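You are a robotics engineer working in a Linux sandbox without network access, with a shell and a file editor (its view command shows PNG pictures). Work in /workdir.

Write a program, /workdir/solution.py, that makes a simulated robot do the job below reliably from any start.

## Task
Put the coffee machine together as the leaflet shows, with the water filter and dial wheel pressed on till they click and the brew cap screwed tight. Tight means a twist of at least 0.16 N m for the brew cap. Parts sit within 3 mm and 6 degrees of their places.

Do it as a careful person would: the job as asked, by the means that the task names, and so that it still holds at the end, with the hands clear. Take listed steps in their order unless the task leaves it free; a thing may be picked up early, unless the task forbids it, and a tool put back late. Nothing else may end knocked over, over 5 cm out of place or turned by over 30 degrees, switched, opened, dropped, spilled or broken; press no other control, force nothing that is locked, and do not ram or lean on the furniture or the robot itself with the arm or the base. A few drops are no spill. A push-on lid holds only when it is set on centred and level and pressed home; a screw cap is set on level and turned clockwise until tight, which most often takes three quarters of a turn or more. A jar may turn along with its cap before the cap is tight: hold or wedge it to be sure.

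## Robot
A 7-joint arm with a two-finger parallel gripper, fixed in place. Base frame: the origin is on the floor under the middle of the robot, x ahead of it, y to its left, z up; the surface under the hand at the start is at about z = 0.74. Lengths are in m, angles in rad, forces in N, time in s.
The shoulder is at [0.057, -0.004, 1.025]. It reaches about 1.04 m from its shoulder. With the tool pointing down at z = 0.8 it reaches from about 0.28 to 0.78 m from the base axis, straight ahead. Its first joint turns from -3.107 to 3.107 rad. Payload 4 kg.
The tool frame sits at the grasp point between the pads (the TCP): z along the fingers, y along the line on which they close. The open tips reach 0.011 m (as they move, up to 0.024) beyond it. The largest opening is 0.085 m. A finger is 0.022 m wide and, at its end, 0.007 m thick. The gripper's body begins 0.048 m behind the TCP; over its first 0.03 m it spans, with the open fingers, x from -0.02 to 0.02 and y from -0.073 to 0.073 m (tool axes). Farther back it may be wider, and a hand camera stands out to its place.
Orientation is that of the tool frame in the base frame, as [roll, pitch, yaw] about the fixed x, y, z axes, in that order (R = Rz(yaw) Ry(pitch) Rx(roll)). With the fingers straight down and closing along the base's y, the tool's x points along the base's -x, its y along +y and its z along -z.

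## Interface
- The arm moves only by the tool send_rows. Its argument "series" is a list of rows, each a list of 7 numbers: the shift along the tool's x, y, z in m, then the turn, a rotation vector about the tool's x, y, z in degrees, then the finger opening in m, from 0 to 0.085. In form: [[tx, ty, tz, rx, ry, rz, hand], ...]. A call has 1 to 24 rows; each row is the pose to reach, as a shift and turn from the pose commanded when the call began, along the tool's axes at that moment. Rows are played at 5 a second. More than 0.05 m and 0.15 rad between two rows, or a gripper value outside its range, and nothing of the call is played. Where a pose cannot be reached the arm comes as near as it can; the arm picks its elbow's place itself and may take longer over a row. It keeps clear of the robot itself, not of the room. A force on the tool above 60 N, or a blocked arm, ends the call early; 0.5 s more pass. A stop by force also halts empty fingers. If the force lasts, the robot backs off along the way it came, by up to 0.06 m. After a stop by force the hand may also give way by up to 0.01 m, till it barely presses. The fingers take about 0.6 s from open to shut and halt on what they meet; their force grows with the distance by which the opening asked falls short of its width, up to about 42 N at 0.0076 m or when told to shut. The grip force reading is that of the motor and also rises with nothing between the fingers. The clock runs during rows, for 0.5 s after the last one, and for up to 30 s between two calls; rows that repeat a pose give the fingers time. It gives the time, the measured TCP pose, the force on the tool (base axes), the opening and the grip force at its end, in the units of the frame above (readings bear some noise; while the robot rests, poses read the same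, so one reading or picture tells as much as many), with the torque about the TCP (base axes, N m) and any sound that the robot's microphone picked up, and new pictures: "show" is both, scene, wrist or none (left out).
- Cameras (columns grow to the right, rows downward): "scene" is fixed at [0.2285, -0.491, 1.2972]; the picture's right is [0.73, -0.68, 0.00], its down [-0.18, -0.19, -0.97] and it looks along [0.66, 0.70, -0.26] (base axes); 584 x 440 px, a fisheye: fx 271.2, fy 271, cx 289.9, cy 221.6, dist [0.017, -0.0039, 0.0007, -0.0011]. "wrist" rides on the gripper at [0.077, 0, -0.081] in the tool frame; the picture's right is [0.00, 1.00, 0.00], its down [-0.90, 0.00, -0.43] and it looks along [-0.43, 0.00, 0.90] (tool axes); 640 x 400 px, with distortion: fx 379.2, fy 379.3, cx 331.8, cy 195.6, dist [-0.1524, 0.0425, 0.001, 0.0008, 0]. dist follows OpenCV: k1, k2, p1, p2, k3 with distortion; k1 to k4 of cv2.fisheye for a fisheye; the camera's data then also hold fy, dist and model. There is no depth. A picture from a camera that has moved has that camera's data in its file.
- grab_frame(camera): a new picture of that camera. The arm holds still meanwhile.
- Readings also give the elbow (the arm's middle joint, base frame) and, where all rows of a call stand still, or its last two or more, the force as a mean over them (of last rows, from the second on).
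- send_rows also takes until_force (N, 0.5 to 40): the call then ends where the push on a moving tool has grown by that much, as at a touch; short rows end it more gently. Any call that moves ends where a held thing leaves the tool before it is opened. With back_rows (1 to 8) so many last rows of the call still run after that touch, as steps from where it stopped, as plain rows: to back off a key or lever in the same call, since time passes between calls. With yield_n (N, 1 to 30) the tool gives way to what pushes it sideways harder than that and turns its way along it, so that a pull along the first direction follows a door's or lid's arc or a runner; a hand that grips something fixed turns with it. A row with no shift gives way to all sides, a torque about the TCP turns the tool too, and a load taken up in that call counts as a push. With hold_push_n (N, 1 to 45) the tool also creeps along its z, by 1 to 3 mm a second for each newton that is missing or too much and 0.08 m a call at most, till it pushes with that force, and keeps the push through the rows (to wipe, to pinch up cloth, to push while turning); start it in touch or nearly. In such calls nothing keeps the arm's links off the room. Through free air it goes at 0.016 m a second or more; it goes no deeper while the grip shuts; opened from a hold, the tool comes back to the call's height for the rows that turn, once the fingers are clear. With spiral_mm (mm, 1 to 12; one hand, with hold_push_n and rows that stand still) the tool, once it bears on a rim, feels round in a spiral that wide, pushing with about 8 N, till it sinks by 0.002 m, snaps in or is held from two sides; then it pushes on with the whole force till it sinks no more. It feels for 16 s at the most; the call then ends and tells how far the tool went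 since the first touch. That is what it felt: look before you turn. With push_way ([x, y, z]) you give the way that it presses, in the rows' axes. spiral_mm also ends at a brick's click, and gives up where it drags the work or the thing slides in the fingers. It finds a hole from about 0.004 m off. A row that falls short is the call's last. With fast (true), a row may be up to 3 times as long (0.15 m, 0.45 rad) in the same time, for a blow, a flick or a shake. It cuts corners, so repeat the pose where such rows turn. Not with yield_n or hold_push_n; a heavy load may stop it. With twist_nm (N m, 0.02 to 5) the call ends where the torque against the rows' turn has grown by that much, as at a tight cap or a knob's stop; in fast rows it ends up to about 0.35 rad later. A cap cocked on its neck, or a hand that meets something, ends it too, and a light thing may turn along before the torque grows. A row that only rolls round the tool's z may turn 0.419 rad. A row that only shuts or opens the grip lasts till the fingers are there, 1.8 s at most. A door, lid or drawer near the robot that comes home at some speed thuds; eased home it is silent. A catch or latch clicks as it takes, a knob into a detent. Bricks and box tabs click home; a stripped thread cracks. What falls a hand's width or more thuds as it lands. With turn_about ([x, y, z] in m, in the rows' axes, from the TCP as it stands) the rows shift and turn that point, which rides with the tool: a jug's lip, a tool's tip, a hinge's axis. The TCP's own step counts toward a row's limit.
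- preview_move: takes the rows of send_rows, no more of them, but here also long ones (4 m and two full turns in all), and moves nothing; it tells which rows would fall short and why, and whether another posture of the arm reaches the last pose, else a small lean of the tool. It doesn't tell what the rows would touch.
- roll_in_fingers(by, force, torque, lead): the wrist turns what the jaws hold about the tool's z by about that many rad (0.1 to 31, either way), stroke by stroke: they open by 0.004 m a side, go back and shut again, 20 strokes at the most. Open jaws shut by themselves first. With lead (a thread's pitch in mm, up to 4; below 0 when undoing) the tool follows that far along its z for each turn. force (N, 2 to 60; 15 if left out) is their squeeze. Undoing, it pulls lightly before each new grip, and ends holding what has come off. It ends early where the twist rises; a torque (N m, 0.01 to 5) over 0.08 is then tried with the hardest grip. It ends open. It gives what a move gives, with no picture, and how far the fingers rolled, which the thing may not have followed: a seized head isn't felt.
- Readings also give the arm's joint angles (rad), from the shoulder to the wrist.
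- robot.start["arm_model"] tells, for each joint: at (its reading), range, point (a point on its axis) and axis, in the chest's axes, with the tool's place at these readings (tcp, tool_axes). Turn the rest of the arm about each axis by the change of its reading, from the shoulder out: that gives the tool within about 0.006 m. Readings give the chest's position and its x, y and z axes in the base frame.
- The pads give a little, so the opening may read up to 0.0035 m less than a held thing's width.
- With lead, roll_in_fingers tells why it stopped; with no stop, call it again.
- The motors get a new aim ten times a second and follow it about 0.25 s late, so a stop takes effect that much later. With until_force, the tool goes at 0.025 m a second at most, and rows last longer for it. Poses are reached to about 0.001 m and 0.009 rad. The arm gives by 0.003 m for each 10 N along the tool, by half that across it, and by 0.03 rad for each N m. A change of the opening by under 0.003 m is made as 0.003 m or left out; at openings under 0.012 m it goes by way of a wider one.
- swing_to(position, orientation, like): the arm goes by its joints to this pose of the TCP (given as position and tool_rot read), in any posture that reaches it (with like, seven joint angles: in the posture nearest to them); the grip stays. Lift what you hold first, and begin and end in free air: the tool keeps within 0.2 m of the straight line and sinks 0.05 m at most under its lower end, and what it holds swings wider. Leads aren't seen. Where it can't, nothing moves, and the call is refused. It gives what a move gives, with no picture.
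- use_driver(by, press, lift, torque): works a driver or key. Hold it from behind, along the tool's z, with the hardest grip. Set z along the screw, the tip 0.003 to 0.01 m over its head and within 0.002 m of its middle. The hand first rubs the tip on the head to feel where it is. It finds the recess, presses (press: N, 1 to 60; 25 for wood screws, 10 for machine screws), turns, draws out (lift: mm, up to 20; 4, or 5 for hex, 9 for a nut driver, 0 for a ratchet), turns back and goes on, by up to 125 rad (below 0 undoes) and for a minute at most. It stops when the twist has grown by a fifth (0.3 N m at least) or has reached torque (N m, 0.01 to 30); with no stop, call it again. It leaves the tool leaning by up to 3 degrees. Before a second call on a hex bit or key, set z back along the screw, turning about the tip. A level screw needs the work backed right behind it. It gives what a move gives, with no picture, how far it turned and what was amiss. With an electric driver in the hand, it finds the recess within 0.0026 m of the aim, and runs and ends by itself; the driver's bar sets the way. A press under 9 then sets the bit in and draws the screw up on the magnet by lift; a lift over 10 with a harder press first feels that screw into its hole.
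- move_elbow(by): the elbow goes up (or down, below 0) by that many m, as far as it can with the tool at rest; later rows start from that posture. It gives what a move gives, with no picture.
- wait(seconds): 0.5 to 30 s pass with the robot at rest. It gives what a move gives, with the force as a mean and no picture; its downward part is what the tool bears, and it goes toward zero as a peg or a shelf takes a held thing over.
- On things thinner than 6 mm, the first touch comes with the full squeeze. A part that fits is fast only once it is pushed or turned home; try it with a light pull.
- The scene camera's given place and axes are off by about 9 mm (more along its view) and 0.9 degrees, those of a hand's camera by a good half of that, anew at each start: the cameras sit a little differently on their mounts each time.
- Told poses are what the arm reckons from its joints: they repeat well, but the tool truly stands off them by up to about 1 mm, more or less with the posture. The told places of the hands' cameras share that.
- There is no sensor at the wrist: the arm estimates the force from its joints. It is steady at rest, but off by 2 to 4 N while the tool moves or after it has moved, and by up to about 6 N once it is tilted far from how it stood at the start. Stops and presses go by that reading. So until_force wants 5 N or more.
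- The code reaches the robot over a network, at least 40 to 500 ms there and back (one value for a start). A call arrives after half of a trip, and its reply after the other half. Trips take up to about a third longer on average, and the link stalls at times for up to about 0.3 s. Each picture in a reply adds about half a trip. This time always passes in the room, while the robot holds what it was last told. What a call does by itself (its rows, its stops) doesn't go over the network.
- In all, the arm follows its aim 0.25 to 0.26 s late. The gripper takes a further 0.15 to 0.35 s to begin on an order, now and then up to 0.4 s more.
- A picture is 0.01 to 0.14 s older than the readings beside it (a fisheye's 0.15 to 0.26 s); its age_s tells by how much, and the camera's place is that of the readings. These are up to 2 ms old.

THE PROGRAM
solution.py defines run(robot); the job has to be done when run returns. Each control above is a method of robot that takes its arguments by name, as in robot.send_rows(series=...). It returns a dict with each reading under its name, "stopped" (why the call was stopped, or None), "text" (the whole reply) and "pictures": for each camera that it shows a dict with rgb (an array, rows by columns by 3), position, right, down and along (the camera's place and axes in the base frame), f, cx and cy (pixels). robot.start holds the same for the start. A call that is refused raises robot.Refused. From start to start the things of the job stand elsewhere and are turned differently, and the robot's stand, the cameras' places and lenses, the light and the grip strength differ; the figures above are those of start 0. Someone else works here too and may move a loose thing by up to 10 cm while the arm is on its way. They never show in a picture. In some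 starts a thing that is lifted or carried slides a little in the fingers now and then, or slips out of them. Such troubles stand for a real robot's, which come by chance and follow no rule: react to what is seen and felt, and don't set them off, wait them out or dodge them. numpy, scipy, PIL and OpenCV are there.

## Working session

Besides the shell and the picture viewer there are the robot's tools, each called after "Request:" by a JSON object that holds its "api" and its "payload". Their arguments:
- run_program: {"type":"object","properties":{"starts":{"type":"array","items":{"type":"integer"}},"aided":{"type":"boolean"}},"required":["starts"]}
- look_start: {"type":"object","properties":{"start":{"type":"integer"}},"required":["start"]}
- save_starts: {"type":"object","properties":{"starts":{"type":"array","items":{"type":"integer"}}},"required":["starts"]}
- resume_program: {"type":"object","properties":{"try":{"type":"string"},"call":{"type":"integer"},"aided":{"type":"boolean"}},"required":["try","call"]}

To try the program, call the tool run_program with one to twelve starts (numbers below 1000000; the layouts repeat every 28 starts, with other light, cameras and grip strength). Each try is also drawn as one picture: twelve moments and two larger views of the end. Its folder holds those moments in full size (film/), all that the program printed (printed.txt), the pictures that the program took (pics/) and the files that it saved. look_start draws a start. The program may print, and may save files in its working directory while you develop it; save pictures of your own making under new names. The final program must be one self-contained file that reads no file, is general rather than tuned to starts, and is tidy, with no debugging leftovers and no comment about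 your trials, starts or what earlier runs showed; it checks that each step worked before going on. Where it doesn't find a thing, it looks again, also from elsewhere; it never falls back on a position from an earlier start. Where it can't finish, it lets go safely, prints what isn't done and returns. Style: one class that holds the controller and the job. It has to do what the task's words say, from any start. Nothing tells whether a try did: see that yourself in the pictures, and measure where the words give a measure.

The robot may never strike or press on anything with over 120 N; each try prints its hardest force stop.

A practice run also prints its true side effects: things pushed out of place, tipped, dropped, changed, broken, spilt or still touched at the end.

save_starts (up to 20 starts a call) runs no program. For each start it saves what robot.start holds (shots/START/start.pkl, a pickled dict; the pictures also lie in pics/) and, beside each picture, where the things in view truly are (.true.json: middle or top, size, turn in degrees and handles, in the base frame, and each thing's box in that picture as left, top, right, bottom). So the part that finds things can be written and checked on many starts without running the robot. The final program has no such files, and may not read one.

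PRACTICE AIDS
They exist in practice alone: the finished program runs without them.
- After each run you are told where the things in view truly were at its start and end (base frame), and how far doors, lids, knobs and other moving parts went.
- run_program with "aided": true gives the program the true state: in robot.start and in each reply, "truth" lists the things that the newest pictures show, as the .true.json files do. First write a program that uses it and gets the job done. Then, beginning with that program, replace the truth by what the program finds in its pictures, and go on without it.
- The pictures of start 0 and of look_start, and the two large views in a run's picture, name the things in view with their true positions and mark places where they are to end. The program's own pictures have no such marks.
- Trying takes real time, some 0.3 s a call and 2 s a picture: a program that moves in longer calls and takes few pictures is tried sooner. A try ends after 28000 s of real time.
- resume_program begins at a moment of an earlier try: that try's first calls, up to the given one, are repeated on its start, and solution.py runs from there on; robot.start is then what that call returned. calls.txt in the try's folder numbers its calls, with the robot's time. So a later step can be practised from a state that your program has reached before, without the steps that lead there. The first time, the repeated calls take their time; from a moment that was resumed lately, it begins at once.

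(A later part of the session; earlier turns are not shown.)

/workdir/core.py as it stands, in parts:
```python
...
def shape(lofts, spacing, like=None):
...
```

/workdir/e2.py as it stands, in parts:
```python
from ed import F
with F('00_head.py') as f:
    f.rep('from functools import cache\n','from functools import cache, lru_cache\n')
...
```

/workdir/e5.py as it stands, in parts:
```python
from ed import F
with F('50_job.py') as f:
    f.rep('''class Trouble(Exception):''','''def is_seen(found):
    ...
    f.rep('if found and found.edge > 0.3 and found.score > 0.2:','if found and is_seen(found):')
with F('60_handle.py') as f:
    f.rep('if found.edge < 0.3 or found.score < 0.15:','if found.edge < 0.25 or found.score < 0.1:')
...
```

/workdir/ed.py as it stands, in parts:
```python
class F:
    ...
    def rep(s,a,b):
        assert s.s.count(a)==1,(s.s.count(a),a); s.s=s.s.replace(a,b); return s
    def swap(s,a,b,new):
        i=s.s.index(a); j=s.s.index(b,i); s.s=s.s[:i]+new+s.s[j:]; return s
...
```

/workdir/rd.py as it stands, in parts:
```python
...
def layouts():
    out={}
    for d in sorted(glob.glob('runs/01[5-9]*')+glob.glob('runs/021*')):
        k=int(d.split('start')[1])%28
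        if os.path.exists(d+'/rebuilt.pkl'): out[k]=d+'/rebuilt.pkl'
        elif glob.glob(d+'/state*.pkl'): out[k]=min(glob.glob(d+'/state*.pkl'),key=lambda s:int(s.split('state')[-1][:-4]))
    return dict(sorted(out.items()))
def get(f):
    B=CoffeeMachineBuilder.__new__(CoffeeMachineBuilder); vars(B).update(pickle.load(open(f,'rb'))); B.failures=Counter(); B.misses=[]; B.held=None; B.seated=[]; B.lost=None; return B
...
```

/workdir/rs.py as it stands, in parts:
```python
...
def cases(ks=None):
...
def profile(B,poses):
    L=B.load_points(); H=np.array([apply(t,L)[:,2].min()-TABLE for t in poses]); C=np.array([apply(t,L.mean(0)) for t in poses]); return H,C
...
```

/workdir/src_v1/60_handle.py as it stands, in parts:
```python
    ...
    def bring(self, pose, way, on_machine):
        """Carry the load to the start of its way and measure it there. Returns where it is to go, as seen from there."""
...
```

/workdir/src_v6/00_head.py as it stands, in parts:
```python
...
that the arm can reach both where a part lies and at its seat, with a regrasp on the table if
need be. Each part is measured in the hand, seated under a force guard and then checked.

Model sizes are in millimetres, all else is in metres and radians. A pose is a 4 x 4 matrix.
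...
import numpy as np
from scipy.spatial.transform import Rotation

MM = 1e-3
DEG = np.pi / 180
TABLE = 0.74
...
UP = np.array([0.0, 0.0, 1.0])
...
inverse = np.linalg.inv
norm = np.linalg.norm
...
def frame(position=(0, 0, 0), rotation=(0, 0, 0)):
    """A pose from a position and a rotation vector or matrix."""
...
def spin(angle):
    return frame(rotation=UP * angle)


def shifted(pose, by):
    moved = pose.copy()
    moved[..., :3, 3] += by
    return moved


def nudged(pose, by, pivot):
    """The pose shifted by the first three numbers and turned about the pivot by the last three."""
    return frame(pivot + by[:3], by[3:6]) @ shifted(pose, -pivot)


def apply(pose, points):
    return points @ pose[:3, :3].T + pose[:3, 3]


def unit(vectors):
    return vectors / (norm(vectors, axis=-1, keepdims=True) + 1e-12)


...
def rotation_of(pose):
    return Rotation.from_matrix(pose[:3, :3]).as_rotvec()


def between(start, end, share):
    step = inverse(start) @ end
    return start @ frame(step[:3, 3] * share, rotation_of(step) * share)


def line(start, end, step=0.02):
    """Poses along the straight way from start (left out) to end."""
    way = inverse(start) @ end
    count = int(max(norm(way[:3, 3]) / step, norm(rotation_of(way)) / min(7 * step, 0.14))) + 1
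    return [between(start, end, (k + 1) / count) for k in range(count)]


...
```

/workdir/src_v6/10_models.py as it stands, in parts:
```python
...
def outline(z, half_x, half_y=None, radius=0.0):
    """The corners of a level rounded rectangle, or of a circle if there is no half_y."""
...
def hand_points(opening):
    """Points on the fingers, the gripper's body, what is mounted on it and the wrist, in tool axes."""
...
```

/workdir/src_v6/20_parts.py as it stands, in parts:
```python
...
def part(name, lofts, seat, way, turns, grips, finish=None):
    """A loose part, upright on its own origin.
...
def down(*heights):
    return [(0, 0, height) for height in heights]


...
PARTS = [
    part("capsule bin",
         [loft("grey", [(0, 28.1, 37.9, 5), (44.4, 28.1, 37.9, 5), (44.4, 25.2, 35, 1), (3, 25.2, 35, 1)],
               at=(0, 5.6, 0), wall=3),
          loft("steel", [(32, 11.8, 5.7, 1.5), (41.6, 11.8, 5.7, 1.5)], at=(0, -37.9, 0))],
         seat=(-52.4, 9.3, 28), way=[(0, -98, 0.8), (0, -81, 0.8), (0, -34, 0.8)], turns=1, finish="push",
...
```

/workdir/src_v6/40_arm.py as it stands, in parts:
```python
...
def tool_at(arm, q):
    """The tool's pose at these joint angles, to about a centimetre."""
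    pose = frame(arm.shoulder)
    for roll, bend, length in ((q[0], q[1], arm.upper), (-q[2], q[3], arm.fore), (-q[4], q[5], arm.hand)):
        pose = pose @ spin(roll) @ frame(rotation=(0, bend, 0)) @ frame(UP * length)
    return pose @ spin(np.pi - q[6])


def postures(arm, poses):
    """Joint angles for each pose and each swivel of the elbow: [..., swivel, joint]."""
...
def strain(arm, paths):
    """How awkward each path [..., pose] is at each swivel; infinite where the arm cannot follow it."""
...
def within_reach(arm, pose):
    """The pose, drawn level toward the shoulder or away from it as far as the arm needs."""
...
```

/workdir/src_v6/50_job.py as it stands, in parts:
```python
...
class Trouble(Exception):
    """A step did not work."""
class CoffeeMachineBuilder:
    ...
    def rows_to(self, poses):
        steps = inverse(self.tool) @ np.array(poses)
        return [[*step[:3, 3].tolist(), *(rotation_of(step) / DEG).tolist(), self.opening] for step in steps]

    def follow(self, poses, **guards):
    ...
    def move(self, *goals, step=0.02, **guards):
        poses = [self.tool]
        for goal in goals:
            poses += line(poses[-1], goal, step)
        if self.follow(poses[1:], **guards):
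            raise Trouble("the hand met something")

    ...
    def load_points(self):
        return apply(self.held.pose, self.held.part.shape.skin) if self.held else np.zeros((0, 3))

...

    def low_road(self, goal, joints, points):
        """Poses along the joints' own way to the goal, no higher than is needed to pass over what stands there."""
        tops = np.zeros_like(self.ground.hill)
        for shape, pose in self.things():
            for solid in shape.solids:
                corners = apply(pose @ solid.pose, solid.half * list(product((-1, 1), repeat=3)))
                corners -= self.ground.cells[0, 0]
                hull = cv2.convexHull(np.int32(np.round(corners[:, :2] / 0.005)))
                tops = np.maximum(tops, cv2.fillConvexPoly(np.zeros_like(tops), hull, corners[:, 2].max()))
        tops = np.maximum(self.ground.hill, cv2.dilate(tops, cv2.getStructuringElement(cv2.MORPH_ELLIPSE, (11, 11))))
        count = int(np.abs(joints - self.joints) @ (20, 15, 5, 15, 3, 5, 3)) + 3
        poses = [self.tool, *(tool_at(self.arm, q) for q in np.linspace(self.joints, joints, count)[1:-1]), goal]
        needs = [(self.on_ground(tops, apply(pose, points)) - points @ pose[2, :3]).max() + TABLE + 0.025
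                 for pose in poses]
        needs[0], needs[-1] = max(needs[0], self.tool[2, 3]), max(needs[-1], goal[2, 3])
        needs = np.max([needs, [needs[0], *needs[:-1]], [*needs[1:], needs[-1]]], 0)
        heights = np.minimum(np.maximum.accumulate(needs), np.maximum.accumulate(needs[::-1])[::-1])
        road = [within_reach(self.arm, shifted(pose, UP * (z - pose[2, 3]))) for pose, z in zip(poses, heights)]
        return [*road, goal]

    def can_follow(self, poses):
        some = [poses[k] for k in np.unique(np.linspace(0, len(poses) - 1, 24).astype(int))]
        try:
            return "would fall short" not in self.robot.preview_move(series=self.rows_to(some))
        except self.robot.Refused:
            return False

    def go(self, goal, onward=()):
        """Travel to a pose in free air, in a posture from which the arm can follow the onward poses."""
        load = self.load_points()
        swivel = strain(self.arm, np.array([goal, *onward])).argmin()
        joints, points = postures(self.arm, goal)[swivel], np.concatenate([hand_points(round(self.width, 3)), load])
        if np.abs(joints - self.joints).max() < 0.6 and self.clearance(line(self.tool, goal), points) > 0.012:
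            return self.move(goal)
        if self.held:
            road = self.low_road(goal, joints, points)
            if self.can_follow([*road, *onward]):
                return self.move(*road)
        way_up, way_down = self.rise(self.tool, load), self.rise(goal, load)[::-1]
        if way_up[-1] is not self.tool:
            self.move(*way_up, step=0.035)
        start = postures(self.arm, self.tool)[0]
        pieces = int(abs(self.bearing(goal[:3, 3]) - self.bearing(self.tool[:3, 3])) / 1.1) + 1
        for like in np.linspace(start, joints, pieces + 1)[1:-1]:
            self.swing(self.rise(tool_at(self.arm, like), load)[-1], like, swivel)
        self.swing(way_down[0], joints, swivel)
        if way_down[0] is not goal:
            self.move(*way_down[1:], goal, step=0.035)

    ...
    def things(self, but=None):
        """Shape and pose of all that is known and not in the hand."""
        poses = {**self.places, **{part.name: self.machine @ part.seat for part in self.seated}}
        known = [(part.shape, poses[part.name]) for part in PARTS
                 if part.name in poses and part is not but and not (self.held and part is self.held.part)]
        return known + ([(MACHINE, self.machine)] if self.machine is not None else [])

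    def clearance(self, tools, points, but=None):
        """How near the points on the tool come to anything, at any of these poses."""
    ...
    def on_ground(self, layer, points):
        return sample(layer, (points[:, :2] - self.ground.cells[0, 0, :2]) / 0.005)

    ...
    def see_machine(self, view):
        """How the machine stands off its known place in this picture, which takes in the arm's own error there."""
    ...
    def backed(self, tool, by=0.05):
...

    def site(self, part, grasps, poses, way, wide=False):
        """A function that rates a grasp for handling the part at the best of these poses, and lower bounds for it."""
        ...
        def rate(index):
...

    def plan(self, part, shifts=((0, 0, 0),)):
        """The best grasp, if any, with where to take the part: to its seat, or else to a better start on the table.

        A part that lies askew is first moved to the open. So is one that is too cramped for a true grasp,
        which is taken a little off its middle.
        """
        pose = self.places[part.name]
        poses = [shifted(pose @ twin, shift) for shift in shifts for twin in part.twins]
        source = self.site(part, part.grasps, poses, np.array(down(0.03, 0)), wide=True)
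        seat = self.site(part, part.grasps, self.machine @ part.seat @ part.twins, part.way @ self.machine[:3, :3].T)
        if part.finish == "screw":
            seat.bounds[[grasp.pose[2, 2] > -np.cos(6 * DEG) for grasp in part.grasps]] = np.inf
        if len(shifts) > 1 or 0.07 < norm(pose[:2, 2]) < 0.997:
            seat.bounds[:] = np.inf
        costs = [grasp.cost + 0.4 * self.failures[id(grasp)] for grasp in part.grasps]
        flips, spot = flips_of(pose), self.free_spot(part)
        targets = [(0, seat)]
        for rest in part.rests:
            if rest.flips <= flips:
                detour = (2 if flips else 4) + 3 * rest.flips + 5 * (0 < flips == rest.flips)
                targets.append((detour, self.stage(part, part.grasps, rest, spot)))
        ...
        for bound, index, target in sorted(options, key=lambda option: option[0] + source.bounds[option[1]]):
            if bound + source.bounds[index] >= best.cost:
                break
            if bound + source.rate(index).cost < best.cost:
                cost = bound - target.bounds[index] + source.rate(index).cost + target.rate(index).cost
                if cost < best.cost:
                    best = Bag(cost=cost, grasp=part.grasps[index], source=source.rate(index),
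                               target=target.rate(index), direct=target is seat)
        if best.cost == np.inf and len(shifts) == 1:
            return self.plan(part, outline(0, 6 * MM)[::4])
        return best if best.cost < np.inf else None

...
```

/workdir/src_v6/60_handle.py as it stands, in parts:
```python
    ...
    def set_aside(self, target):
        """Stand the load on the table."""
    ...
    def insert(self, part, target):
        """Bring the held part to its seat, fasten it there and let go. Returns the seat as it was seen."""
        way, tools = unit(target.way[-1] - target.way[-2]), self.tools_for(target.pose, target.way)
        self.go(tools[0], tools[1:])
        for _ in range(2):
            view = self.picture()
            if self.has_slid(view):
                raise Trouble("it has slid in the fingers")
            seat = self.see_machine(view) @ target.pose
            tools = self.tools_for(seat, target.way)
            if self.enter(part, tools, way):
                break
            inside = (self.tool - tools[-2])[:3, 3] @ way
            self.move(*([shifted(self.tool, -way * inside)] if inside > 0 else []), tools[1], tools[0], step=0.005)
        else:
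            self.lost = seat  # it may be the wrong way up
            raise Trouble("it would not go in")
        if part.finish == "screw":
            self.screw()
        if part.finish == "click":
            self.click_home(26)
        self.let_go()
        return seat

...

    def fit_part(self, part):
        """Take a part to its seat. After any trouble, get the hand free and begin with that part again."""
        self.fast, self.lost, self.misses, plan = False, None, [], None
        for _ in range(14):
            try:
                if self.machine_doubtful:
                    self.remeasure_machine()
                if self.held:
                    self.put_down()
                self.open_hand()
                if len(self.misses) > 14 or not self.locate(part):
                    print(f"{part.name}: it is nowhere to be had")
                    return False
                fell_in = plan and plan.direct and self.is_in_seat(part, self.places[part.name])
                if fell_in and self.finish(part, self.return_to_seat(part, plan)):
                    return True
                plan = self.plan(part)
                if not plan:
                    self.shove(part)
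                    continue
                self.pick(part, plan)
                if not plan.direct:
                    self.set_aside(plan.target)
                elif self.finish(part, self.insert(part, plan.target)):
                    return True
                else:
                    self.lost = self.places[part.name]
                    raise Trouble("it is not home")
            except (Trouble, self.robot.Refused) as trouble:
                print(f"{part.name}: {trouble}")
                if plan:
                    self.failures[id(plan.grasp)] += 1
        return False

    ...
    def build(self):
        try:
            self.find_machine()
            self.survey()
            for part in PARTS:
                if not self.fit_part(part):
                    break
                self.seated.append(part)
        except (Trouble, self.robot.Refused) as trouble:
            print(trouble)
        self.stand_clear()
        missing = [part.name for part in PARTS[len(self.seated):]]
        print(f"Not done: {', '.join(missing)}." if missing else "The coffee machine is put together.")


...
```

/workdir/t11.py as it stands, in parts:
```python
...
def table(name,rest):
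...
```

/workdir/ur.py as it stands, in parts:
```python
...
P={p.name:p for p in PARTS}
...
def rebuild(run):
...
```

```bash
cd /workdir; cat o0.txt o1.txt | wc -l; ls plans | wc -l; grep -h NOROAD runs/01[6-8]*/log.txt | cut -c12-170 | sed 's/[0-9.]\+/N/g' | sort | uniq -c | sort -rn | head; grep -h 'picked' runs/018*/log.txt | wc -l;  grep -h NOROAD runs/018*/log.txt | wc -l; python3 -c "
from rd import *
B=get(layouts()[0]); print(B.arm.limits.T,B.arm.hand,len(hand_points(.05)),[len(p.shape.skin) for p in PARTS])"; grep -h -A1 'preview_move' runs/018*/replies.txt | grep -i 'fall short' | cut -c1-420 | head -12
```

```text
15
14
      7   NOROAD would fall short: row N, N, N, N, N, N (row N: joint N, N at its end (N is at the shoulder); short by N m and N rad; another posture of
      7   NOROAD would fall short: row N, N, N (row N: joint N at its end (N is at the shoulder); short by N m and N rad; another posture of the arm reache
      6   NOROAD would fall short: row N, N, N (row N: joint N, N at its end (N is at the shoulder); short by N m and N rad; another posture of the arm rea
      5   NOROAD would fall short: row N, N, N, N, N, N, N (row N: joint N, N at its end (N is at the shoulder); short by N m and N rad; another postur
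      5   NOROAD would fall short: row N, N (row N: joint N, N at its end (N is at the shoulder); short by N m and N rad; another posture of the arm reaches
      4   NOROAD would fall short: row N, N, N, N, N (row N: joint N, N at its end (N is at the shoulder); short by N m and N rad; another posture of the
      4   NOROAD would fall short: row N, N, N, N (row N: joint N, N at its end (N is at the shoulder); short by N m and N rad; another posture of the arm
      3   NOROAD would fall short: row N, N, N, N, N, N, N, N, N (row N: joint N, N at its end (N is at the shoulder); short by N m and N rad; anothe
      3   NOROAD would fall short: row N, N, N, N, N, N, N, N (row N: joint N, N at its end (N is at the shoulder); short by N m and N rad; another po
      3   NOROAD would fall short: row N, N, N, N, N (row N: joint N at its end (N is at the shoulder); short by N m and N rad; another posture of the ar
264
39
[[-3.05433 -2.19911 -3.05433  0.09    -3.05433 -2.04204 -3.05433]
 [ 3.05433  2.19911  3.05433  2.53073  3.05433  2.04204  3.05433]] 0.3095000646203487 867 [592, 454, 443, 222, 649, 436, 430, 376, 184, 483, 281]
would fall short: row 18 (row 18: joint 6, 7 at its end (1 is at the shoulder); short by 0.001 m and 0.07 rad; another posture of the arm reaches the last pose)
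would fall short: row 19, 20, 21, 22, 23, 24 (row 19: joint 6, 7 at its end (1 is at the shoulder); short by 0.002 m and 1.431 rad; another posture of the arm reaches the last pose)
would fall short: row 22, 23, 24 (row 22: joint 7 at its end (1 is at the shoulder); short by 0.001 m and 1.117 rad; another posture of the arm reaches the last pose)
would fall short: row 17, 18, 19, 20, 21, 22, 23, 24 (row 17: joint 6, 7 at its end (1 is at the shoulder); short by 0.003 m and 1.676 rad; another posture of the arm reaches the last pose)
would fall short: row 17, 18, 19, 20, 21, 22 (row 17: joint 7 at its end (1 is at the shoulder); short by 0.003 m and 1.082 rad; another posture of the arm reaches the last pose)
would fall short: row 17, 18, 19 (row 17: joint 6, 7 at its end (1 is at the shoulder); short by 0.004 m and 0.628 rad; another posture of the arm reaches the last pose)
would fall short: row 17, 18, 19, 20, 21, 22, 23, 24 (row 17: joint 6, 7 at its end (1 is at the shoulder); short by 0.007 m and 2.059 rad; another posture of the arm reaches the last pose)
would fall short: row 16, 17, 18, 19, 20, 21, 22, 23, 24 (row 16: joint 6, 7 at its end (1 is at the shoulder); short by 0.007 m and 2.059 rad; another posture of the arm reaches the last pose)
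would fall short: row 20, 21 (row 20: joint 6, 7 at its end (1 is at the shoulder); short by 0.001 m and 0.279 rad; another posture of the arm reaches the last pose)
would fall short: row 18, 19, 20, 21, 22, 23, 24 (row 18: joint 6, 7 at its end (1 is at the shoulder); short by 0.006 m and 1.466 rad; another posture of the arm reaches the last pose)
would fall short: row 21, 22, 23, 24 (row 21: joint 6, 7 at its end (1 is at the shoulder); short by 0.002 m and 0.803 rad; another posture of the arm reaches the last pose)
would fall short: row 22, 23, 24 (row 22: joint 6, 7 at its end (1 is at the shoulder); short by 0.001 m and 0.873 rad; another posture of the arm reaches the last pose)
```

```bash
cd /workdir; python3 - <<'EOF'
import glob,re
for d in sorted(glob.glob('runs/018*')):
    L=open(d+'/log.txt').read().splitlines(); R=open(d+'/replies.txt').read().split('\n#'); seen=set()
    for i,l in enumerate(L):
        m=re.search('== STATE (.*)',l)
        if m: part=m.group(1)
        if 'NOROAD' in l:
            n=int(l.split()[0])
            def J(k):
                r=next((r for r in R if r.startswith('%d '%k)),''); m=re.search(r'joint angles: (\[.*?\])',r); return m and m.group(1)
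            a=next(J(k) for k in range(n,0,-1) if J(k))
            if a in seen: continue
            seen.add(a)
            k=next((k for k in range(n+1,n+9) if any(r.startswith('%d grab'%k) for r in R)),n+2)
            print(d[9:],part,n,a,'->',J(k-1),re.search(r'\(row.*?\(',l).group(0)[:28] if '(row' in l else l[:60])
EOF
```

```text
start19 drip cup 256 [0.906, 1.183, 0.108, 0.599, -0.101, 1.361, 1.192] -> [1.346, 0.588, 0.74, 2.128, -0.654, 0.663, -2.374] (row 18: joint 6, 7 at its e
start19 water tank 941 [1.171, 0.576, 0.017, 1.655, -0.017, 0.909, -2.538] -> [0.649, 0.749, -0.012, 1.293, 0.016, 1.098, 1.829] (row 19: joint 6, 7 at its e
start19 tank lid 1103 [0.424, 0.819, -0.037, 1.431, 0.134, 0.852, 2.058] -> [0.312, 0.627, 0.031, 0.909, -0.19, 1.593, 1.506] (row 22: joint 7 at its end 
start19 brew cap 1479 [1.19, 0.908, -0.063, 1.237, -0.016, 1.035, 2.126] -> [0.906, 0.644, 0.016, 1.232, 0.077, 1.283, -1.831] (row 17: joint 6, 7 at its e
start20 capsule bin 88 [0.213, 0.48, -0.157, 2.108, 0.103, 0.6, 2.566] -> [0.902, 0.766, 0.005, 1.59, -0.082, 0.716, -2.412] (row 17: joint 7 at its end 
start20 capsule bin 119 [0.955, 0.777, 0.04, 1.494, -0.03, 0.864, -2.482] -> [0.346, 0.473, -0.012, 2.192, 0.016, 0.471, 2.639] (row 17: joint 6, 7 at its e
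start24 drip cup 131 [0.342, 0.815, -0.047, 1.44, 0.112, 0.812, 2.494] -> [-0.414, 0.613, 0.01, 1.871, -0.131, 0.696, -1.016] (row 17: joint 6, 7 at its e
start24 dial wheel 295 [-0.056, 0.337, -0.026, 1.827, 0.065, 0.997, 1.105] -> [-0.185, 0.723, 0.016, 1.532, -0.016, 0.888, -2.386] (row 20: joint 6, 7 at its e
start24 water filter 462 [-0.665, 0.541, -0.009, 1.712, 0.005, 0.888, -1.965] -> [0.044, 0.511, -0.017, 1.377, 0.01, 1.253, 1.545] (row 18: joint 6, 7 at its e
start24 water filter 658 [0.126, 0.611, 0.026, 1.522, 0.079, 1.014, -1.686] -> [-0.01, 0.504, -0.01, 1.365, -0.086, 1.276, 1.627] (row 21: joint 6, 7 at its e
start24 water filter 1023 [0.286, 0.62, 0.195, 1.527, 0.066, 1.018, -1.703] -> [-0.077, 0.515, -0.028, 1.361, -0.166, 1.285, 1.707] (row 22: joint 6, 7 at its e
start24 coffee capsule 1947 [1.0, 0.859, 0.031, 1.806, 0.805, 1.049, 0.51] -> [0.97, 0.932, 0.061, 1.648, 0.656, 1.147, -2.606] (row 18: joint 6, 7 at its e
start24 brew cap 2020 [-0.023, 0.963, 0.038, 1.1, -0.037, 1.077, -2.571] -> [0.08, 0.276, -0.04, 1.84, 0.014, 1.025, 0.787] (row 20: joint 6, 7 at its e
start25 water filter 1182 [0.67, 0.754, -0.003, 1.272, 0.175, 1.03, 2.072] -> [0.513, 0.831, 0.023, 0.789, -0.169, 1.606, -1.079] (row 21: joint 7 at its end 
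start25 coffee capsule 1986 [1.0, 0.915, 0.009, 1.223, -0.213, 1.025, -1.391] -> [0.531, 0.988, -0.581, 0.675, 0.586, 1.429, 2.459] (row 19: joint 4 at its end 
start25 coffee spout 2119 [-0.047, 0.845, -0.103, 1.635, -0.749, 0.639, -1.243] -> [-0.176, 1.225, 0.028, 1.192, -0.983, 1.421, 2.471] (row 22: joint 7 at its end 
start25 coffee spout 2313 [0.237, 0.862, 0.002, 1.29, -0.068, 1.054, 2.421] -> [0.813, 1.03, 0.04, 0.518, 0.051, 1.578, -1.374] (row 23: joint 4 at its end 
start32 drip cup 253 [-0.108, 0.822, -0.068, 1.676, -0.693, 0.798, -0.986] -> [-0.379, 1.162, -0.035, 1.292, -0.82, 1.449, 2.543] (row 22: joint 6, 7 at its e
start32 drip cup 315 [0.237, 0.654, 0.03, 1.815, 0.19, 0.557, 2.25] -> [0.531, 0.756, -0.014, 1.562, -0.209, 0.874, -1.183] (row 20: joint 7 at its end 
start32 dial wheel 543 [0.178, 0.974, -0.021, 1.093, 0.017, 1.072, 1.384] -> [0.768, 0.923, 0.038, 1.1, -0.031, 1.119, -2.559] (row 22: joint 7 at its end Traceback (most recent call last):
  File "<stdin>", line 15, in <module>
AttributeError: 'NoneType' object has no attribute 'group'
```

```bash
cd /workdir; cat > /tmp/e.py <<'EOF'
import sys; sys.path.insert(0,'/workdir')
from ed import F
with F('00_head.py') as f:
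    f.rep('''from scipy.spatial.transform import Rotation
''','''from scipy.ndimage import gaussian_filter1d, maximum_filter1d
from scipy.sparse import csgraph, csr_matrix
from scipy.spatial import KDTree
from scipy.spatial.transform import Rotation
''')
    f.rep('''need be. Each part is measured in the hand, seated under a force guard and then checked.
''','''need be. Each part is carried low and round other things, measured in the hand, seated under a
force guard and then checked.
''')
with F('40_arm.py') as f:
    f.s=f.s.rstrip('\n')+'''


def safest_way(nodes, heights, peril, step):
    """A smooth way over a grid of nodes, from the first to the last, with the least peril summed along it."""
    a, b = KDTree(nodes).query_pairs(1.8 * step, output_type="ndarray").T
    lengths = np.hypot(norm(nodes[a] - nodes[b], axis=1), heights[a] - heights[b])
    graph = csr_matrix((lengths * (peril[a] + peril[b]), (a, b)), shape=(len(nodes), len(nodes)))
    onward = csgraph.dijkstra(graph, directed=False, indices=len(nodes) - 1, return_predecessors=True)[1]
    way = [0]
    while onward[way[-1]] >= 0:
        way.append(onward[way[-1]])
    return gaussian_filter1d(np.pad(nodes[way], ((4, 4), (0, 0)), "reflect", reflect_type="odd"), 1, 0)[4:-4]


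'''
with F('50_job.py') as f:
    f.rep('''        steps = inverse(self.tool) @ np.array(poses)
        return [[*step[:3, 3].tolist(), *(rotation_of(step) / DEG).tolist(), self.opening] for step in steps]
''','''        rows, last = [], np.zeros(3)
        for step in inverse(self.tool) @ np.array(poses):
            turn = rotation_of(step)
            last = min(turn, turn - 2 * np.pi * unit(turn), key=lambda option: norm(option - last))
            rows.append([*step[:3, 3].tolist(), *(last / DEG).tolist(), self.opening])
        return rows
''')
    f.swap('    def low_road(','    def can_follow(','''    def skylines(self):
        """How high things stand over each cell of the table, as maps with margins of 5 to 30 mm round them."""
        tops = np.zeros_like(self.ground.hill)
        for shape, pose in self.things():
            for solid in shape.solids:
                corners = apply(pose @ solid.pose, solid.half * list(product((-1, 1), repeat=3)))
                corners -= self.ground.cells[0, 0]
                hull = cv2.convexHull(np.int32(np.round(corners[:, :2] / 0.005)))
                tops = np.maximum(tops, cv2.fillConvexPoly(np.zeros_like(tops), hull, corners[:, 2].max()))
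        discs = [cv2.getStructuringElement(cv2.MORPH_ELLIPSE, (size, size)) for size in range(3, 15, 2)]
        return [np.maximum(self.ground.hill, cv2.dilate(tops, disc)) for disc in discs]

    def lifted(self, tools, points, skyline):
        """The tool's poses, each just high enough for these points on it to pass over the skyline."""
        points = points @ tools[:, :3, :3].swapaxes(1, 2) + tools[:, None, :3, 3]
        return shifted(tools, UP * (self.on_ground(skyline, points) + TABLE + 0.025 - points[..., 2]).max(1)[:, None])

    def low_road(self, goal, joints, points):
        """Poses that take the load to the goal low over the table, round what stands there and clear of its edge.

        The hand turns as on the joints' own way, stage by stage. The search is over place and stage.
        """
        load, skylines, step = self.load_points(), self.skylines(), 0.02
        count = int(np.abs(joints - self.joints) @ (6, 2, 4, 2, 6, 6, 6)) + 2
        stages = [self.tool, *(tool_at(self.arm, q) for q in np.linspace(self.joints, joints, count)[1:-1]), goal]
        middles = np.array([apply(stage, load.mean(0)) * (1, 1, 0) for stage in stages])
        cells = self.ground.cells[::4, ::4].reshape(-1, 3) * (1, 1, 0)
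        cells = cells[(self.on_ground(self.ground.inside, cells) > 0) & (KDTree(middles).query(cells)[0] < 0.3)]
        nodes, heights, peril = [], [], []
        for index, (stage, middle) in enumerate(zip(stages, middles)):
            spots = np.roll([middle, *cells], -(index == count - 1), 0)
            tools = self.lifted(shifted(np.tile(stage, (len(spots), 1, 1)), spots - middle), points[::2], skylines[-1])
            fall = tools[:, 2, 3] + (load @ stage[2, :3]).min() - TABLE
            edge = np.maximum(0.09 - self.on_ground(self.ground.inside, spots), 0)
            nodes += list(spots + UP * index * step)
            heights += list(fall)
            peril += list(0.02 + fall + edge + 0.02 * np.minimum(strain(self.arm, tools[:, None]).min(1), 100))
        way = safest_way(np.array(nodes), np.array(heights), np.array(peril), step)
        road = []
        for number, (x, y, progress) in enumerate(way):
            index = min(int(progress / step), count - 2)
            tool = between(stages[index], stages[index + 1], progress / step - index)
            tool = shifted(tool, (x, y, 0) - apply(tool, load.mean(0)))
            road.append(self.lifted(tool[None], points, skylines[min(number, len(way) - 1 - number, 3)])[0])
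        levels = np.array([tool[2, 3] for tool in road])
        levels[[0, -1]] = np.maximum(levels[[0, -1]], (self.tool[2, 3], goal[2, 3]))
        levels = maximum_filter1d(levels, 3)
        return [*(within_reach(self.arm, shifted(tool, UP * (z - tool[2, 3]))) for tool, z in zip(road, levels)), goal]

''')
    f.rep('''        if np.abs(joints - self.joints).max() < 0.6 and self.clearance(line(self.tool, goal), points) > 0.012:
            return self.move(goal)
        if self.held:
            road = self.low_road(goal, joints, points)
            if self.can_follow([*road, *onward]):
                return self.move(*road)
''','''        if self.held:
            road = self.low_road(goal, joints, points)
            if self.can_follow([*road, *onward]):
                return self.move(*road, step=0.03)
        if np.abs(joints - self.joints).max() < 0.6 and self.clearance(line(self.tool, goal), points) > 0.012:
            return self.move(goal)
''')
    f.rep('''(points[:, :2] - self.ground.cells[0, 0, :2]) / 0.005)''','''(points[..., :2] - self.ground.cells[0, 0, :2]) / 0.005)''')
EOF
python3 /tmp/e.py; python3 build.py
cat > rs2.py <<'EOF'
from rs import *
import resource
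ks=[int(a) for a in sys.argv[1:]]; T=[]
for k in ks:
  im=None
  for k,B,p,pl,tools in cases([k]):
    sw=strain(B.arm,np.array(tools)).argmin(); j=postures(B.arm,tools[0])[sw]; pts=np.concatenate([hand_points(round(B.width,3)),B.load_points()])
    t0=time.process_time(); road=B.low_road(tools[0],j,pts); dt=time.process_time()-t0
    rows=[B.tool]
    for g in road: rows+=line(rows[-1],g,.03)
    fine=[B.tool]
    for g in road: fine+=line(fine[-1],g,.004)
    H,C=profile(B,rows); q=postures(B.arm,np.array(rows))[:,0]; st=strain(B.arm,np.array(rows)[:,None]).min(1).max()
    print(k,p.name[-7:],'' if pl.direct else 'st','%.1fs'%dt,'n%d'%len(rows),'gap%.0f'%(1e3*B.clearance(fine,pts)),'s%.1f'%st,'in%.0f'%(1e3*B.on_ground(B.ground.inside,C).min()),'|',' '.join('%d'%(h*1e3) for h in H[1::2]),'>%d'%(H[-1]*1e3))
    px=lambda v:np.int32((v[:,:2]-B.ground.cells[0,0,:2])/.0025)
    if im is None:
        im=cv2.resize(np.uint8(np.dstack([B.skylines()[0]*1500]*3).clip(0,255)),None,fx=2,fy=2,interpolation=0); im[cv2.resize(B.ground.inside,None,fx=2,fy=2)>0,1]+=40; c=px(B.machine[None,:3,3])[0]
    cv2.polylines(im,[px(C)],False,[int(x) for x in cv2.cvtColor(np.uint8([[[PARTS.index(p)*16,255,255]]]),cv2.COLOR_HSV2BGR)[0,0]],1)
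  if im is not None: T.append(cv2.resize(np.pad(im,((200,200),(200,200),(0,0)))[c[1]:c[1]+400,c[0]:c[0]+400][::-1],(530,530)))
cv2.imwrite('a.png',np.hstack(T[:3])); print(resource.getrusage(0).ru_maxrss//1024,'MB')
EOF
OMP_NUM_THREADS=1 timeout 500 python3 rs2.py 0 1 3
```

```text
0 ule bin  1.2s n43 gap13 s2.4 in57 | 30 24 24 24 24 24 39 39 39 39 56 56 56 87 134 159 159 159 159 107 55 >28
0 rip cup  1.5s n63 gap15 s1.0 in55 | 30 25 25 25 25 25 25 25 25 25 25 26 27 27 26 26 25 25 25 26 27 27 53 73 129 159 160 160 160 110 60 >35
0 ip grid  1.6s n89 gap15 s1.6 in54 | 30 30 24 24 24 24 24 24 24 24 24 24 24 24 24 24 24 24 24 24 24 24 24 24 24 24 24 24 24 24 24 24 24 24 24 54 85 131 156 159 159 159 134 84 >59
0 l wheel  0.4s n21 gap18 s0.1 in110 | 49 84 84 31 31 40 43 54 66 66 >60
0 er tank  0.5s n27 gap14 s0.0 in233 | 30 30 24 24 24 40 40 40 40 40 40 41 41 >35
0  filter st 0.5s n28 gap20 s0.0 in43 | 30 26 26 26 26 26 26 26 25 25 25 25 26 20 >20
0  filter  0.7s n49 gap18 s0.0 in110 | 30 30 24 24 24 24 24 24 24 24 24 24 24 24 24 24 24 24 24 32 89 146 146 146 >138
0 ank lid  0.6s n26 gap18 s0.0 in172 | 30 24 24 24 24 24 40 66 87 127 146 146 140 >140
0 chamber  0.5s n24 gap18 s0.0 in113 | 30 24 24 24 24 24 55 107 159 167 167 160 >160
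0 capsule  0.3s n18 gap19 s0.6 in45 | 30 41 73 92 108 159 181 183 177 >177
0 rew cap  0.2s n18 gap5 s0.0 in68 | 30 24 50 102 140 179 199 199 180 >180
0 e spout  1.2s n35 gap18 s0.0 in104 | 30 24 24 24 24 24 24 24 24 40 54 74 89 123 159 159 159 >153
1 ule bin  0.7s n25 gap13 s1.4 in96 | 30 25 25 25 25 25 24 38 40 41 41 41 >28
1 rip cup  1.2s n31 gap15 s1.0 in102 | 29 25 25 25 25 25 25 24 25 25 35 40 41 41 41 >35
1 ip grid  0.7s n30 gap9 s0.6 in95 | 30 25 25 25 25 25 25 27 38 32 39 63 63 63 59 >59
1 l wheel  0.2s n9 gap18 s0.0 in69 | 30 40 66 66 >60
1 er tank  0.6s n17 gap14 s0.0 in177 | 30 43 61 61 61 60 41 41 >35
1  filter st 1.1s n67 gap20 s0.0 in107 | 30 30 24 24 24 24 24 24 24 24 24 24 24 24 24 24 24 24 24 24 24 24 24 24 24 24 24 24 24 24 24 24 24 >20
1  filter st 0.6s n30 gap20 s0.2 in107 | 30 30 29 29 29 29 28 27 27 26 25 24 25 26 20 >20
1  filter  0.7s n46 gap18 s0.0 in110 | 30 30 24 24 24 24 24 24 24 24 24 24 24 24 24 24 40 41 57 107 146 146 138 >138
1 ank lid  0.5s n25 gap18 s0.0 in107 | 30 25 25 25 25 25 43 81 124 146 147 147 >140
1 chamber  0.5s n26 gap18 s0.0 in132 | 30 24 24 24 24 24 44 82 118 159 167 167 160 >160
1 capsule  0.4s n23 gap19 s0.0 in164 | 30 25 25 25 24 52 105 141 169 183 183 >177
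1 rew cap  0.7s n30 gap5 s0.0 in127 | 30 25 25 25 25 24 25 55 82 112 143 176 199 199 179 >179
1 e spout  0.4s n22 gap18 s0.0 in130 | 30 24 24 40 74 74 74 119 159 159 153 >153
3 ule bin  0.5s n23 gap13 s0.1 in64 | 30 25 25 25 24 25 55 56 56 56 41 >28
3 rip cup  0.6s n27 gap15 s0.2 in103 | 30 25 25 25 25 24 25 25 25 40 41 41 41 >35
3 ip grid  1.2s n39 gap15 s0.2 in99 | 30 25 25 25 25 25 31 32 25 25 25 25 25 25 25 40 63 63 63 >59
3 l wheel  0.4s n17 gap18 s0.0 in153 | 33 73 102 102 74 56 66 66 >60
3 er tank  0.6s n19 gap14 s0.0 in185 | 30 24 24 24 24 40 41 40 40 >35
3  filter st 1.1s n41 gap20 s0.0 in151 | 30 25 25 25 25 26 26 26 26 26 26 26 25 25 25 25 25 25 25 26 >19
3  filter  0.7s n27 gap18 s0.0 in151 | 30 24 24 24 24 24 24 24 70 121 146 146 146 >138
3 ank lid  0.8s n26 gap18 s0.0 in201 | 30 24 24 24 24 24 24 62 118 146 146 146 140 >140
3 chamber  0.5s n34 gap18 s0.0 in116 | 30 30 24 24 24 24 53 82 82 82 85 89 92 140 167 167 160 >160
3 capsule  0.2s n17 gap18 s0.1 in100 | 30 25 62 106 144 171 183 183 >177
3 rew cap  0.3s n20 gap5 s0.0 in172 | 30 24 43 81 119 149 179 199 199 180 >180
3 e spout  0.4s n18 gap18 s0.0 in159 | 30 26 57 74 89 137 159 159 153 >153
164 MB
```

View /workdir/a.png

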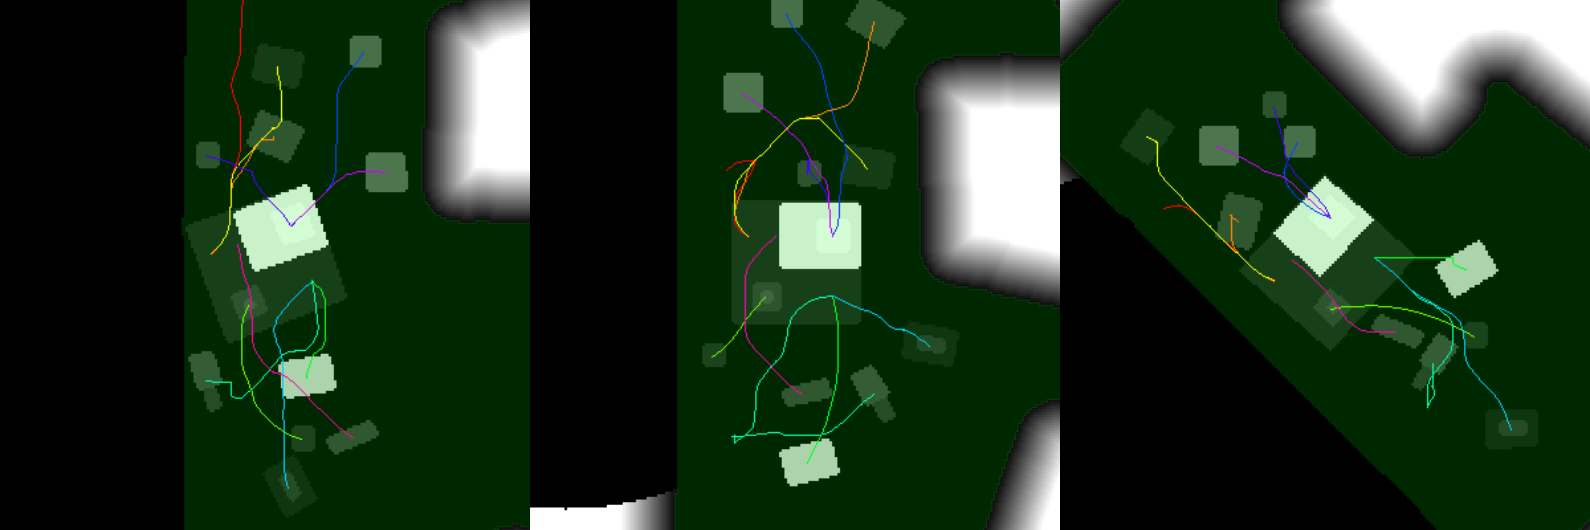

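```bash
cd /workdir; cat > /tmp/e.py <<'EOF'
import sys; sys.path.insert(0,'/workdir')
from ed import F
with F('50_job.py') as f:
    f.rep('''@ (6, 2, 4, 2, 6, 6, 6)) + 2''','''@ (7.5, 2, 4, 2, 7.5, 7.5, 7.5)) + 2''')
    f.rep('''            edge = np.maximum(0.09 - self.on_ground(self.ground.inside, spots), 0)
''','''            edge = np.exp(-self.on_ground(self.ground.inside, spots) / 0.05)
            effort = np.minimum(strain(self.arm, tools[:, None]).min(1), 100)
''')
    f.rep('''            peril += list(0.02 + fall + edge + 0.02 * np.minimum(strain(self.arm, tools[:, None]).min(1), 100))
''','''            peril += list(fall + (0.1 + 3 * fall) * edge + 0.02 * (1 + effort))
''')
    f.rep('''SHOVE =''','''WOBBLES = np.kron(np.diag([6 * MM, 6 * DEG]), outline(0, 1)[::4])  # how a cramped grasp may be shifted or tilted
SHOVE =''')
    f.swap('    def plan(self','        seat = self.site(','''    def source(self, part, wobbles=np.zeros((1, 6))):
        """The site where a loose part lies."""
        pose = self.places[part.name]
        poses = [nudged(pose @ twin, wobble, apply(pose, part.middle)) for wobble in wobbles for twin in part.twins]
        return self.site(part, part.grasps, poses, np.array(down(0.03, 0)), wide=True)

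    def hemmed_in_by(self, part):
        """The loose parts that would be much harder to take once this one is in its seat."""
        def hardship(other):
            return min(found.cost for found in map(self.source(other).rate, range(len(other.grasps))))
        seat = self.machine @ part.seat
        near = [other for other in PARTS[PARTS.index(part) + 1:]
                if other.name in self.places and norm((self.places[other.name] - seat)[:2, 3]) < 0.2]
        self.seated.append(part)
        then = [hardship(other) for other in near]
        self.seated.pop()
        return [other for other, later in zip(near, then) if later > 3 and later > hardship(other) + 2]

    def plan(self, part, to_seat, cramped=False):
        """The best grasp, if any, with where to take the part: to its seat, or else to a better start on the table.

        A part that lies askew is first moved to the open. So is one that is too cramped for a true grasp.
        """
        pose = self.places[part.name]
        source = self.source(part, WOBBLES) if cramped else self.source(part)
''')
    f.rep('''        if len(shifts) > 1 or 0.07 <''','''        if cramped or not to_seat or 0.07 <''')
    f.rep('''        if best.cost == np.inf and len(shifts) == 1:
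            return self.plan(part, outline(0, 6 * MM)[::4])
''','')
with F('60_handle.py') as f:
    f.rep('''            seat = self.see_machine(view) @ target.pose
''','''            seat = self.see_machine(view) @ target.pose
            if self.machine_doubtful:
                raise Trouble("the machine has moved")
''')
    f.rep('''    def fit_part(self, part):
        """Take a part to its seat. After any trouble, get the hand free and begin with that part again."""
''','''    def bring(self, part, to_seat):
        """Take a part to its seat, or else to the open. After any trouble, get the hand free and begin again."""
''')
    f.rep('''                plan = self.plan(part)
''','''                plan = self.plan(part, to_seat) or self.plan(part, to_seat, cramped=True)
''')
    f.rep('''                    self.set_aside(plan.target)
                elif''','''                    self.set_aside(plan.target)
                    if not to_seat:
                        return True
                elif''')
    f.rep('''                if not self.fit_part(part):
''','''                for other in self.hemmed_in_by(part):
                    self.bring(other, to_seat=False)
                if not self.bring(part, to_seat=True):
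''')
EOF
python3 /tmp/e.py; python3 build.py; ls plans | wc -l; cat > t15.py <<'EOF'
from rd import *
import time
B=rebuild('021_start54'); p=P['water filter']; B.machine=frame((.448,.396,TABLE))@spin(-43*DEG)
for q in PARTS[:5]:
    t0=time.process_time(); print(q.name,[o.name for o in B.hemmed_in_by(q)],round(time.process_time()-t0,1)); B.seated.append(q)
t0=time.process_time(); pl=B.plan(p,True,True); print('cramped',pl and (pl.cost,pl.source.cost,pl.target.cost,pl.grasp.width),time.process_time()-t0)
for k,f in layouts().items():
    B=get(f); out=[]; t0=time.process_time()
    for q in PARTS:
        out+=[(q.name,o.name) for o in B.hemmed_in_by(q)]; B.seated.append(q)
    print(k,out,round(time.process_time()-t0),end='; ',flush=True)
EOF
OMP_NUM_THREADS=1 timeout 550 python3 t15.py
```

```text
18
capsule bin [] 1.4
drip cup [] 0.0
drip grid [] 0.0
dial wheel [] 4.6
water tank ['water filter'] 4.8
cramped None 20.94079061
0 [] 24; 1 [] 40; 2 [] 54; 3 [] 23; 4 [] 11; 5 [] 9; 7 [] 31; 8 [] 39; 9 [] 23; 10 [] 18; 11 [] 49; 12 [] 15; 13 [] 9; 14 [] 16; 15 [] 13; 16 [] 25; 17 [] 18; 
```

```bash
cd /workdir; cat > /tmp/e.py <<'EOF'
import sys; sys.path.insert(0,'/workdir')
from ed import F
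with F('50_job.py') as f:
    f.rep('''WOBBLES = np.kron(np.diag([6 * MM, 6 * DEG]), outline(0, 1)[::4])  # how a cramped grasp may be shifted or tilted
''','''AWKWARD = 3  # the cost from which a grasp is cramped or near the arm's limits
''')
    f.swap('    def source(self','        seat = self.site(','''    def source(self, part, shifts=((0, 0, 0),)):
        """The site where a loose part lies."""
        poses = [shifted(self.places[part.name] @ twin, shift) for shift in shifts for twin in part.twins]
        return self.site(part, part.grasps, poses, np.array(down(0.03, 0)), wide=True)

    def hardship(self, part):
        """The least cost of taking a loose part, or any cost that is not awkward."""
        source, least = self.source(part), np.inf
        for index in np.argsort(source.bounds):
            if least > max(source.bounds[index], AWKWARD):
                least = min(least, source.rate(index).cost)
        return least

    def hemmed_in_by(self, part):
        """The loose parts that would be much harder to take once this one is in its seat."""
        seat = self.machine @ part.seat
        near = [other for other in PARTS[PARTS.index(part) + 1:]
                if other.name in self.places and norm((self.places[other.name] - seat)[:2, 3]) < 0.2]
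        self.seated.append(part)
        costs = [self.hardship(other) for other in near]
        self.seated.pop()
        return [other for other, cost in zip(near, costs) if cost > AWKWARD and cost > self.hardship(other) + 1]

    def plan(self, part, to_seat, cramped=False):
        """The best grasp, if any, with where to take the part: to its seat, or else to a better start on the table.

        A part that lies askew is first moved to the open. So is one that is too cramped for a true grasp,
        which is taken a little off its middle.
        """
        pose = self.places[part.name]
        source = self.source(part, outline(0, 6 * MM)[::4]) if cramped else self.source(part)
''')
EOF
python3 /tmp/e.py; python3 build.py; sed -i '/cramped/d' t15.py; OMP_NUM_THREADS=1 timeout 550 python3 t15.py; echo; ls plans | wc -l; pgrep -f rd.py
```

```text
capsule bin [] 0.1
drip cup [] 0.0
drip grid [] 0.0
dial wheel [] 0.0
water tank ['water filter'] 0.9
0 [] 0; 1 [] 1; 2 [] 1; 3 [] 0; 4 [] 0; 5 [] 0; 7 [] 0; 8 [] 1; 9 [] 1; 10 [] 0; 11 [] 1; 12 [] 0; 13 [] 0; 14 [] 0; 15 [] 0; 16 [] 0; 17 [] 0; 18 [] 32; 19 [] 0; 20 [] 1; 21 [] 1; 22 [] 1; 23 [] 0; 24 [] 19; 25 [] 0; 26 [('water tank', 'water filter')] 1; 27 [] 1; 
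26
```

```bash
cd /workdir; cat > t16.py <<'EOF'
from rs import *
for k,B,p,pl,tools in cases():
    if pl.source.cost>2.1 or pl.target.cost>3:
        g=pl.grasp; t=pl.source.pose@g.pose; gap=B.clearance([t,B.backed(t,.025),B.backed(t)],hand_points(g.wide),p)
        print(k,p.name,'s%.1f t%.1f'%(pl.source.cost,pl.target.cost),'gap%.1f'%(gap*1e3),'strain%.1f'%strain(B.arm,np.array([t,B.backed(t)])).min(),'tilt%.0f'%np.degrees(np.arccos(-t[2,2])),'r%.2f'%norm((t[:3,3]-B.arm.shoulder)[:2]),'tstrain%.1f'%strain(B.arm,np.array(tools)).min(),'' if pl.direct else 'stage')
print(sorted(int(f[6:-4]) for f in glob.glob('plans/*')))
EOF
OMP_NUM_THREADS=1 timeout 550 python3 t16.py; cat o0.txt o1.txt | grep -v '^[0-9]* 1[0-9] '
```

```text
0 capsule bin s0.0 t3.1 gap27.6 strain0.0 tilt0 r0.58 tstrain2.4 
0 drip grid s0.5 t3.4 gap12.3 strain0.0 tilt0 r0.50 tstrain1.8 
11 drip grid s0.6 t3.3 gap12.3 strain0.1 tilt0 r0.38 tstrain1.7 
11 coffee capsule s2.5 t2.0 gap14.9 strain2.3 tilt10 r0.21 tstrain0.0 
12 water filter s1.2 t3.9 gap6.4 strain0.0 tilt33 r0.58 tstrain0.0 stage
18 coffee capsule s2.6 t0.2 gap1.8 strain0.9 tilt10 r0.67 tstrain0.0 stage
21 capsule bin s2.3 t0.6 gap19.3 strain1.7 tilt30 r0.21 tstrain0.0 stage
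22 water filter s2.2 t2.2 gap6.4 strain1.1 tilt33 r0.34 tstrain0.0 stage
24 dial wheel s3.3 t0.4 gap4.9 strain2.5 tilt5 r0.28 tstrain0.0 
26 water filter s3.9 t0.6 gap3.1 strain2.3 tilt0 r0.73 tstrain0.0 stage
[0, 1, 3, 4, 5, 7, 8, 9, 10, 11, 12, 13, 14, 15, 16, 17, 18, 19, 20, 21, 22, 23, 24, 25, 26, 27]
2 incomplete
```

```bash
cd /workdir; export OMP_NUM_THREADS=1; (timeout 500 python3 rs2.py 4 5 7 8 9 10 11 12 13 14 15 16 > o0.txt 2>&1 & timeout 500 python3 rs2.py 17 18 19 20 21 22 23 24 25 26 27 > o1.txt 2>&1; wait); python3 - <<'EOF'
import re,numpy as np
L=open('o0.txt').read().splitlines()+open('o1.txt').read().splitlines(); N=[]
for l in L:
    m=re.search(r'n(\d+) gap(-?\d+) s([\d.inf]+) in(\d+) \| (.*) >',l)
    if not m: print(l); continue
    n,g,s,i=map(float,m.groups()[:4]); H=np.array(m.group(5).split(),float); N.append(n)
    low=any(k in l for k in ('bin','cup','grid','wheel','tank ',' st ')) and 'lid' not in l
    if (g<8 and 'cap' not in l) or s>3 or i<35 or (low and H.max()>110) or n>60: print(l[:150])
print(len(N),np.percentile(N,(10,50,90)))
EOF
```

```text
8 ule bin  1.4s n62 gap13 s0.4 in96 | 40 40 39 37 32 30 29 28 27 27 27 27 26 26 27 31 38 66 92 100 99 92 86 108 159 160 160 160 133 81 28 >28
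8 rip cup  0.6s n37 gap15 s1.0 in120 | 54 107 160 160 160 159 135 88 52 41 40 41 41 41 41 41 41 41 >35
8 ip grid  0.4s n32 gap15 s1.2 in80 | 30 24 24 24 24 24 24 41 65 114 139 159 159 136 89 59 >59
8 er tank  0.8s n42 gap14 s0.5 in66 | 30 25 25 25 25 25 25 25 25 25 25 25 25 59 103 158 167 167 135 85 35 >35
10 ule bin  0.4s n33 gap13 s0.2 in101 | 30 25 25 25 35 56 69 93 122 148 159 160 159 159 107 55 >28
188 MB
17 ule bin  1.3s n55 gap13 s1.4 in104 | 30 25 25 24 25 25 25 25 25 25 25 25 25 25 25 56 56 56 56 102 130 159 160 160 160 107 55 >28
18 ule bin  0.4s n26 gap13 s0.1 in11 | 30 39 38 38 37 37 38 38 55 76 76 64 28 >28
19 ule bin  0.2s n23 gap13 s0.4 in61 | 30 70 99 100 101 140 159 160 159 107 55 >28
19 rip cup  1.1s n65 gap15 s0.8 in59 | 30 25 25 25 25 25 25 25 25 25 25 25 25 25 25 25 25 30 61 101 104 102 102 112 138 159 160 159 159 159 110 60 >35
19 ip grid  0.6s n40 gap15 s0.2 in59 | 30 25 25 25 44 64 74 74 74 75 75 113 135 159 166 166 159 159 109 59 >59
19  filter st 1.0s n62 gap20 s0.1 in76 | 30 30 29 27 26 26 26 26 25 25 25 36 50 49 30 25 25 61 79 80 100 101 109 111 101 47 25 24 24 24 20 >20
21 ule bin st 0.4s n19 gap20 s1.6 in26 | 30 52 66 66 65 53 38 25 25 >20
21 ule bin  1.2s n50 gap13 s1.7 in126 | 30 25 25 25 24 25 25 25 25 25 25 25 24 25 25 40 53 102 119 159 160 160 133 81 28 >28
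21 rip cup  0.6s n44 gap15 s1.6 in109 | 30 25 25 25 25 25 25 24 25 25 25 25 25 69 90 121 159 160 159 138 94 35 >35
23 ip grid  0.9s n38 gap15 s0.3 in103 | 30 25 25 25 25 38 70 76 96 118 118 117 112 114 112 66 66 63 59 >59
24 ule bin  0.8s n33 gap6 s0.0 in121 | 30 64 95 101 101 78 56 56 76 76 77 77 66 67 55 48 >28
24 ip grid  0.9s n43 gap15 s0.0 in159 | 30 24 24 24 24 24 24 24 24 75 107 120 120 120 120 120 114 66 66 63 63 >59
24 l wheel  0.5s n46 gap5 s2.2 in69 | 59 118 159 160 159 140 99 71 52 40 31 25 25 25 24 25 25 25 39 47 60 66 60 >60
25 ule bin  0.4s n22 gap13 s0.0 in33 | 30 25 25 25 25 25 40 40 41 41 28 >28
26  filter st 1.2s n53 gap5 s1.6 in107 | 54 102 143 167 167 159 146 146 113 64 31 28 28 50 50 50 24 24 24 24 24 24 24 24 24 24 >20
177 MB
284 [19. 30. 44.]
```

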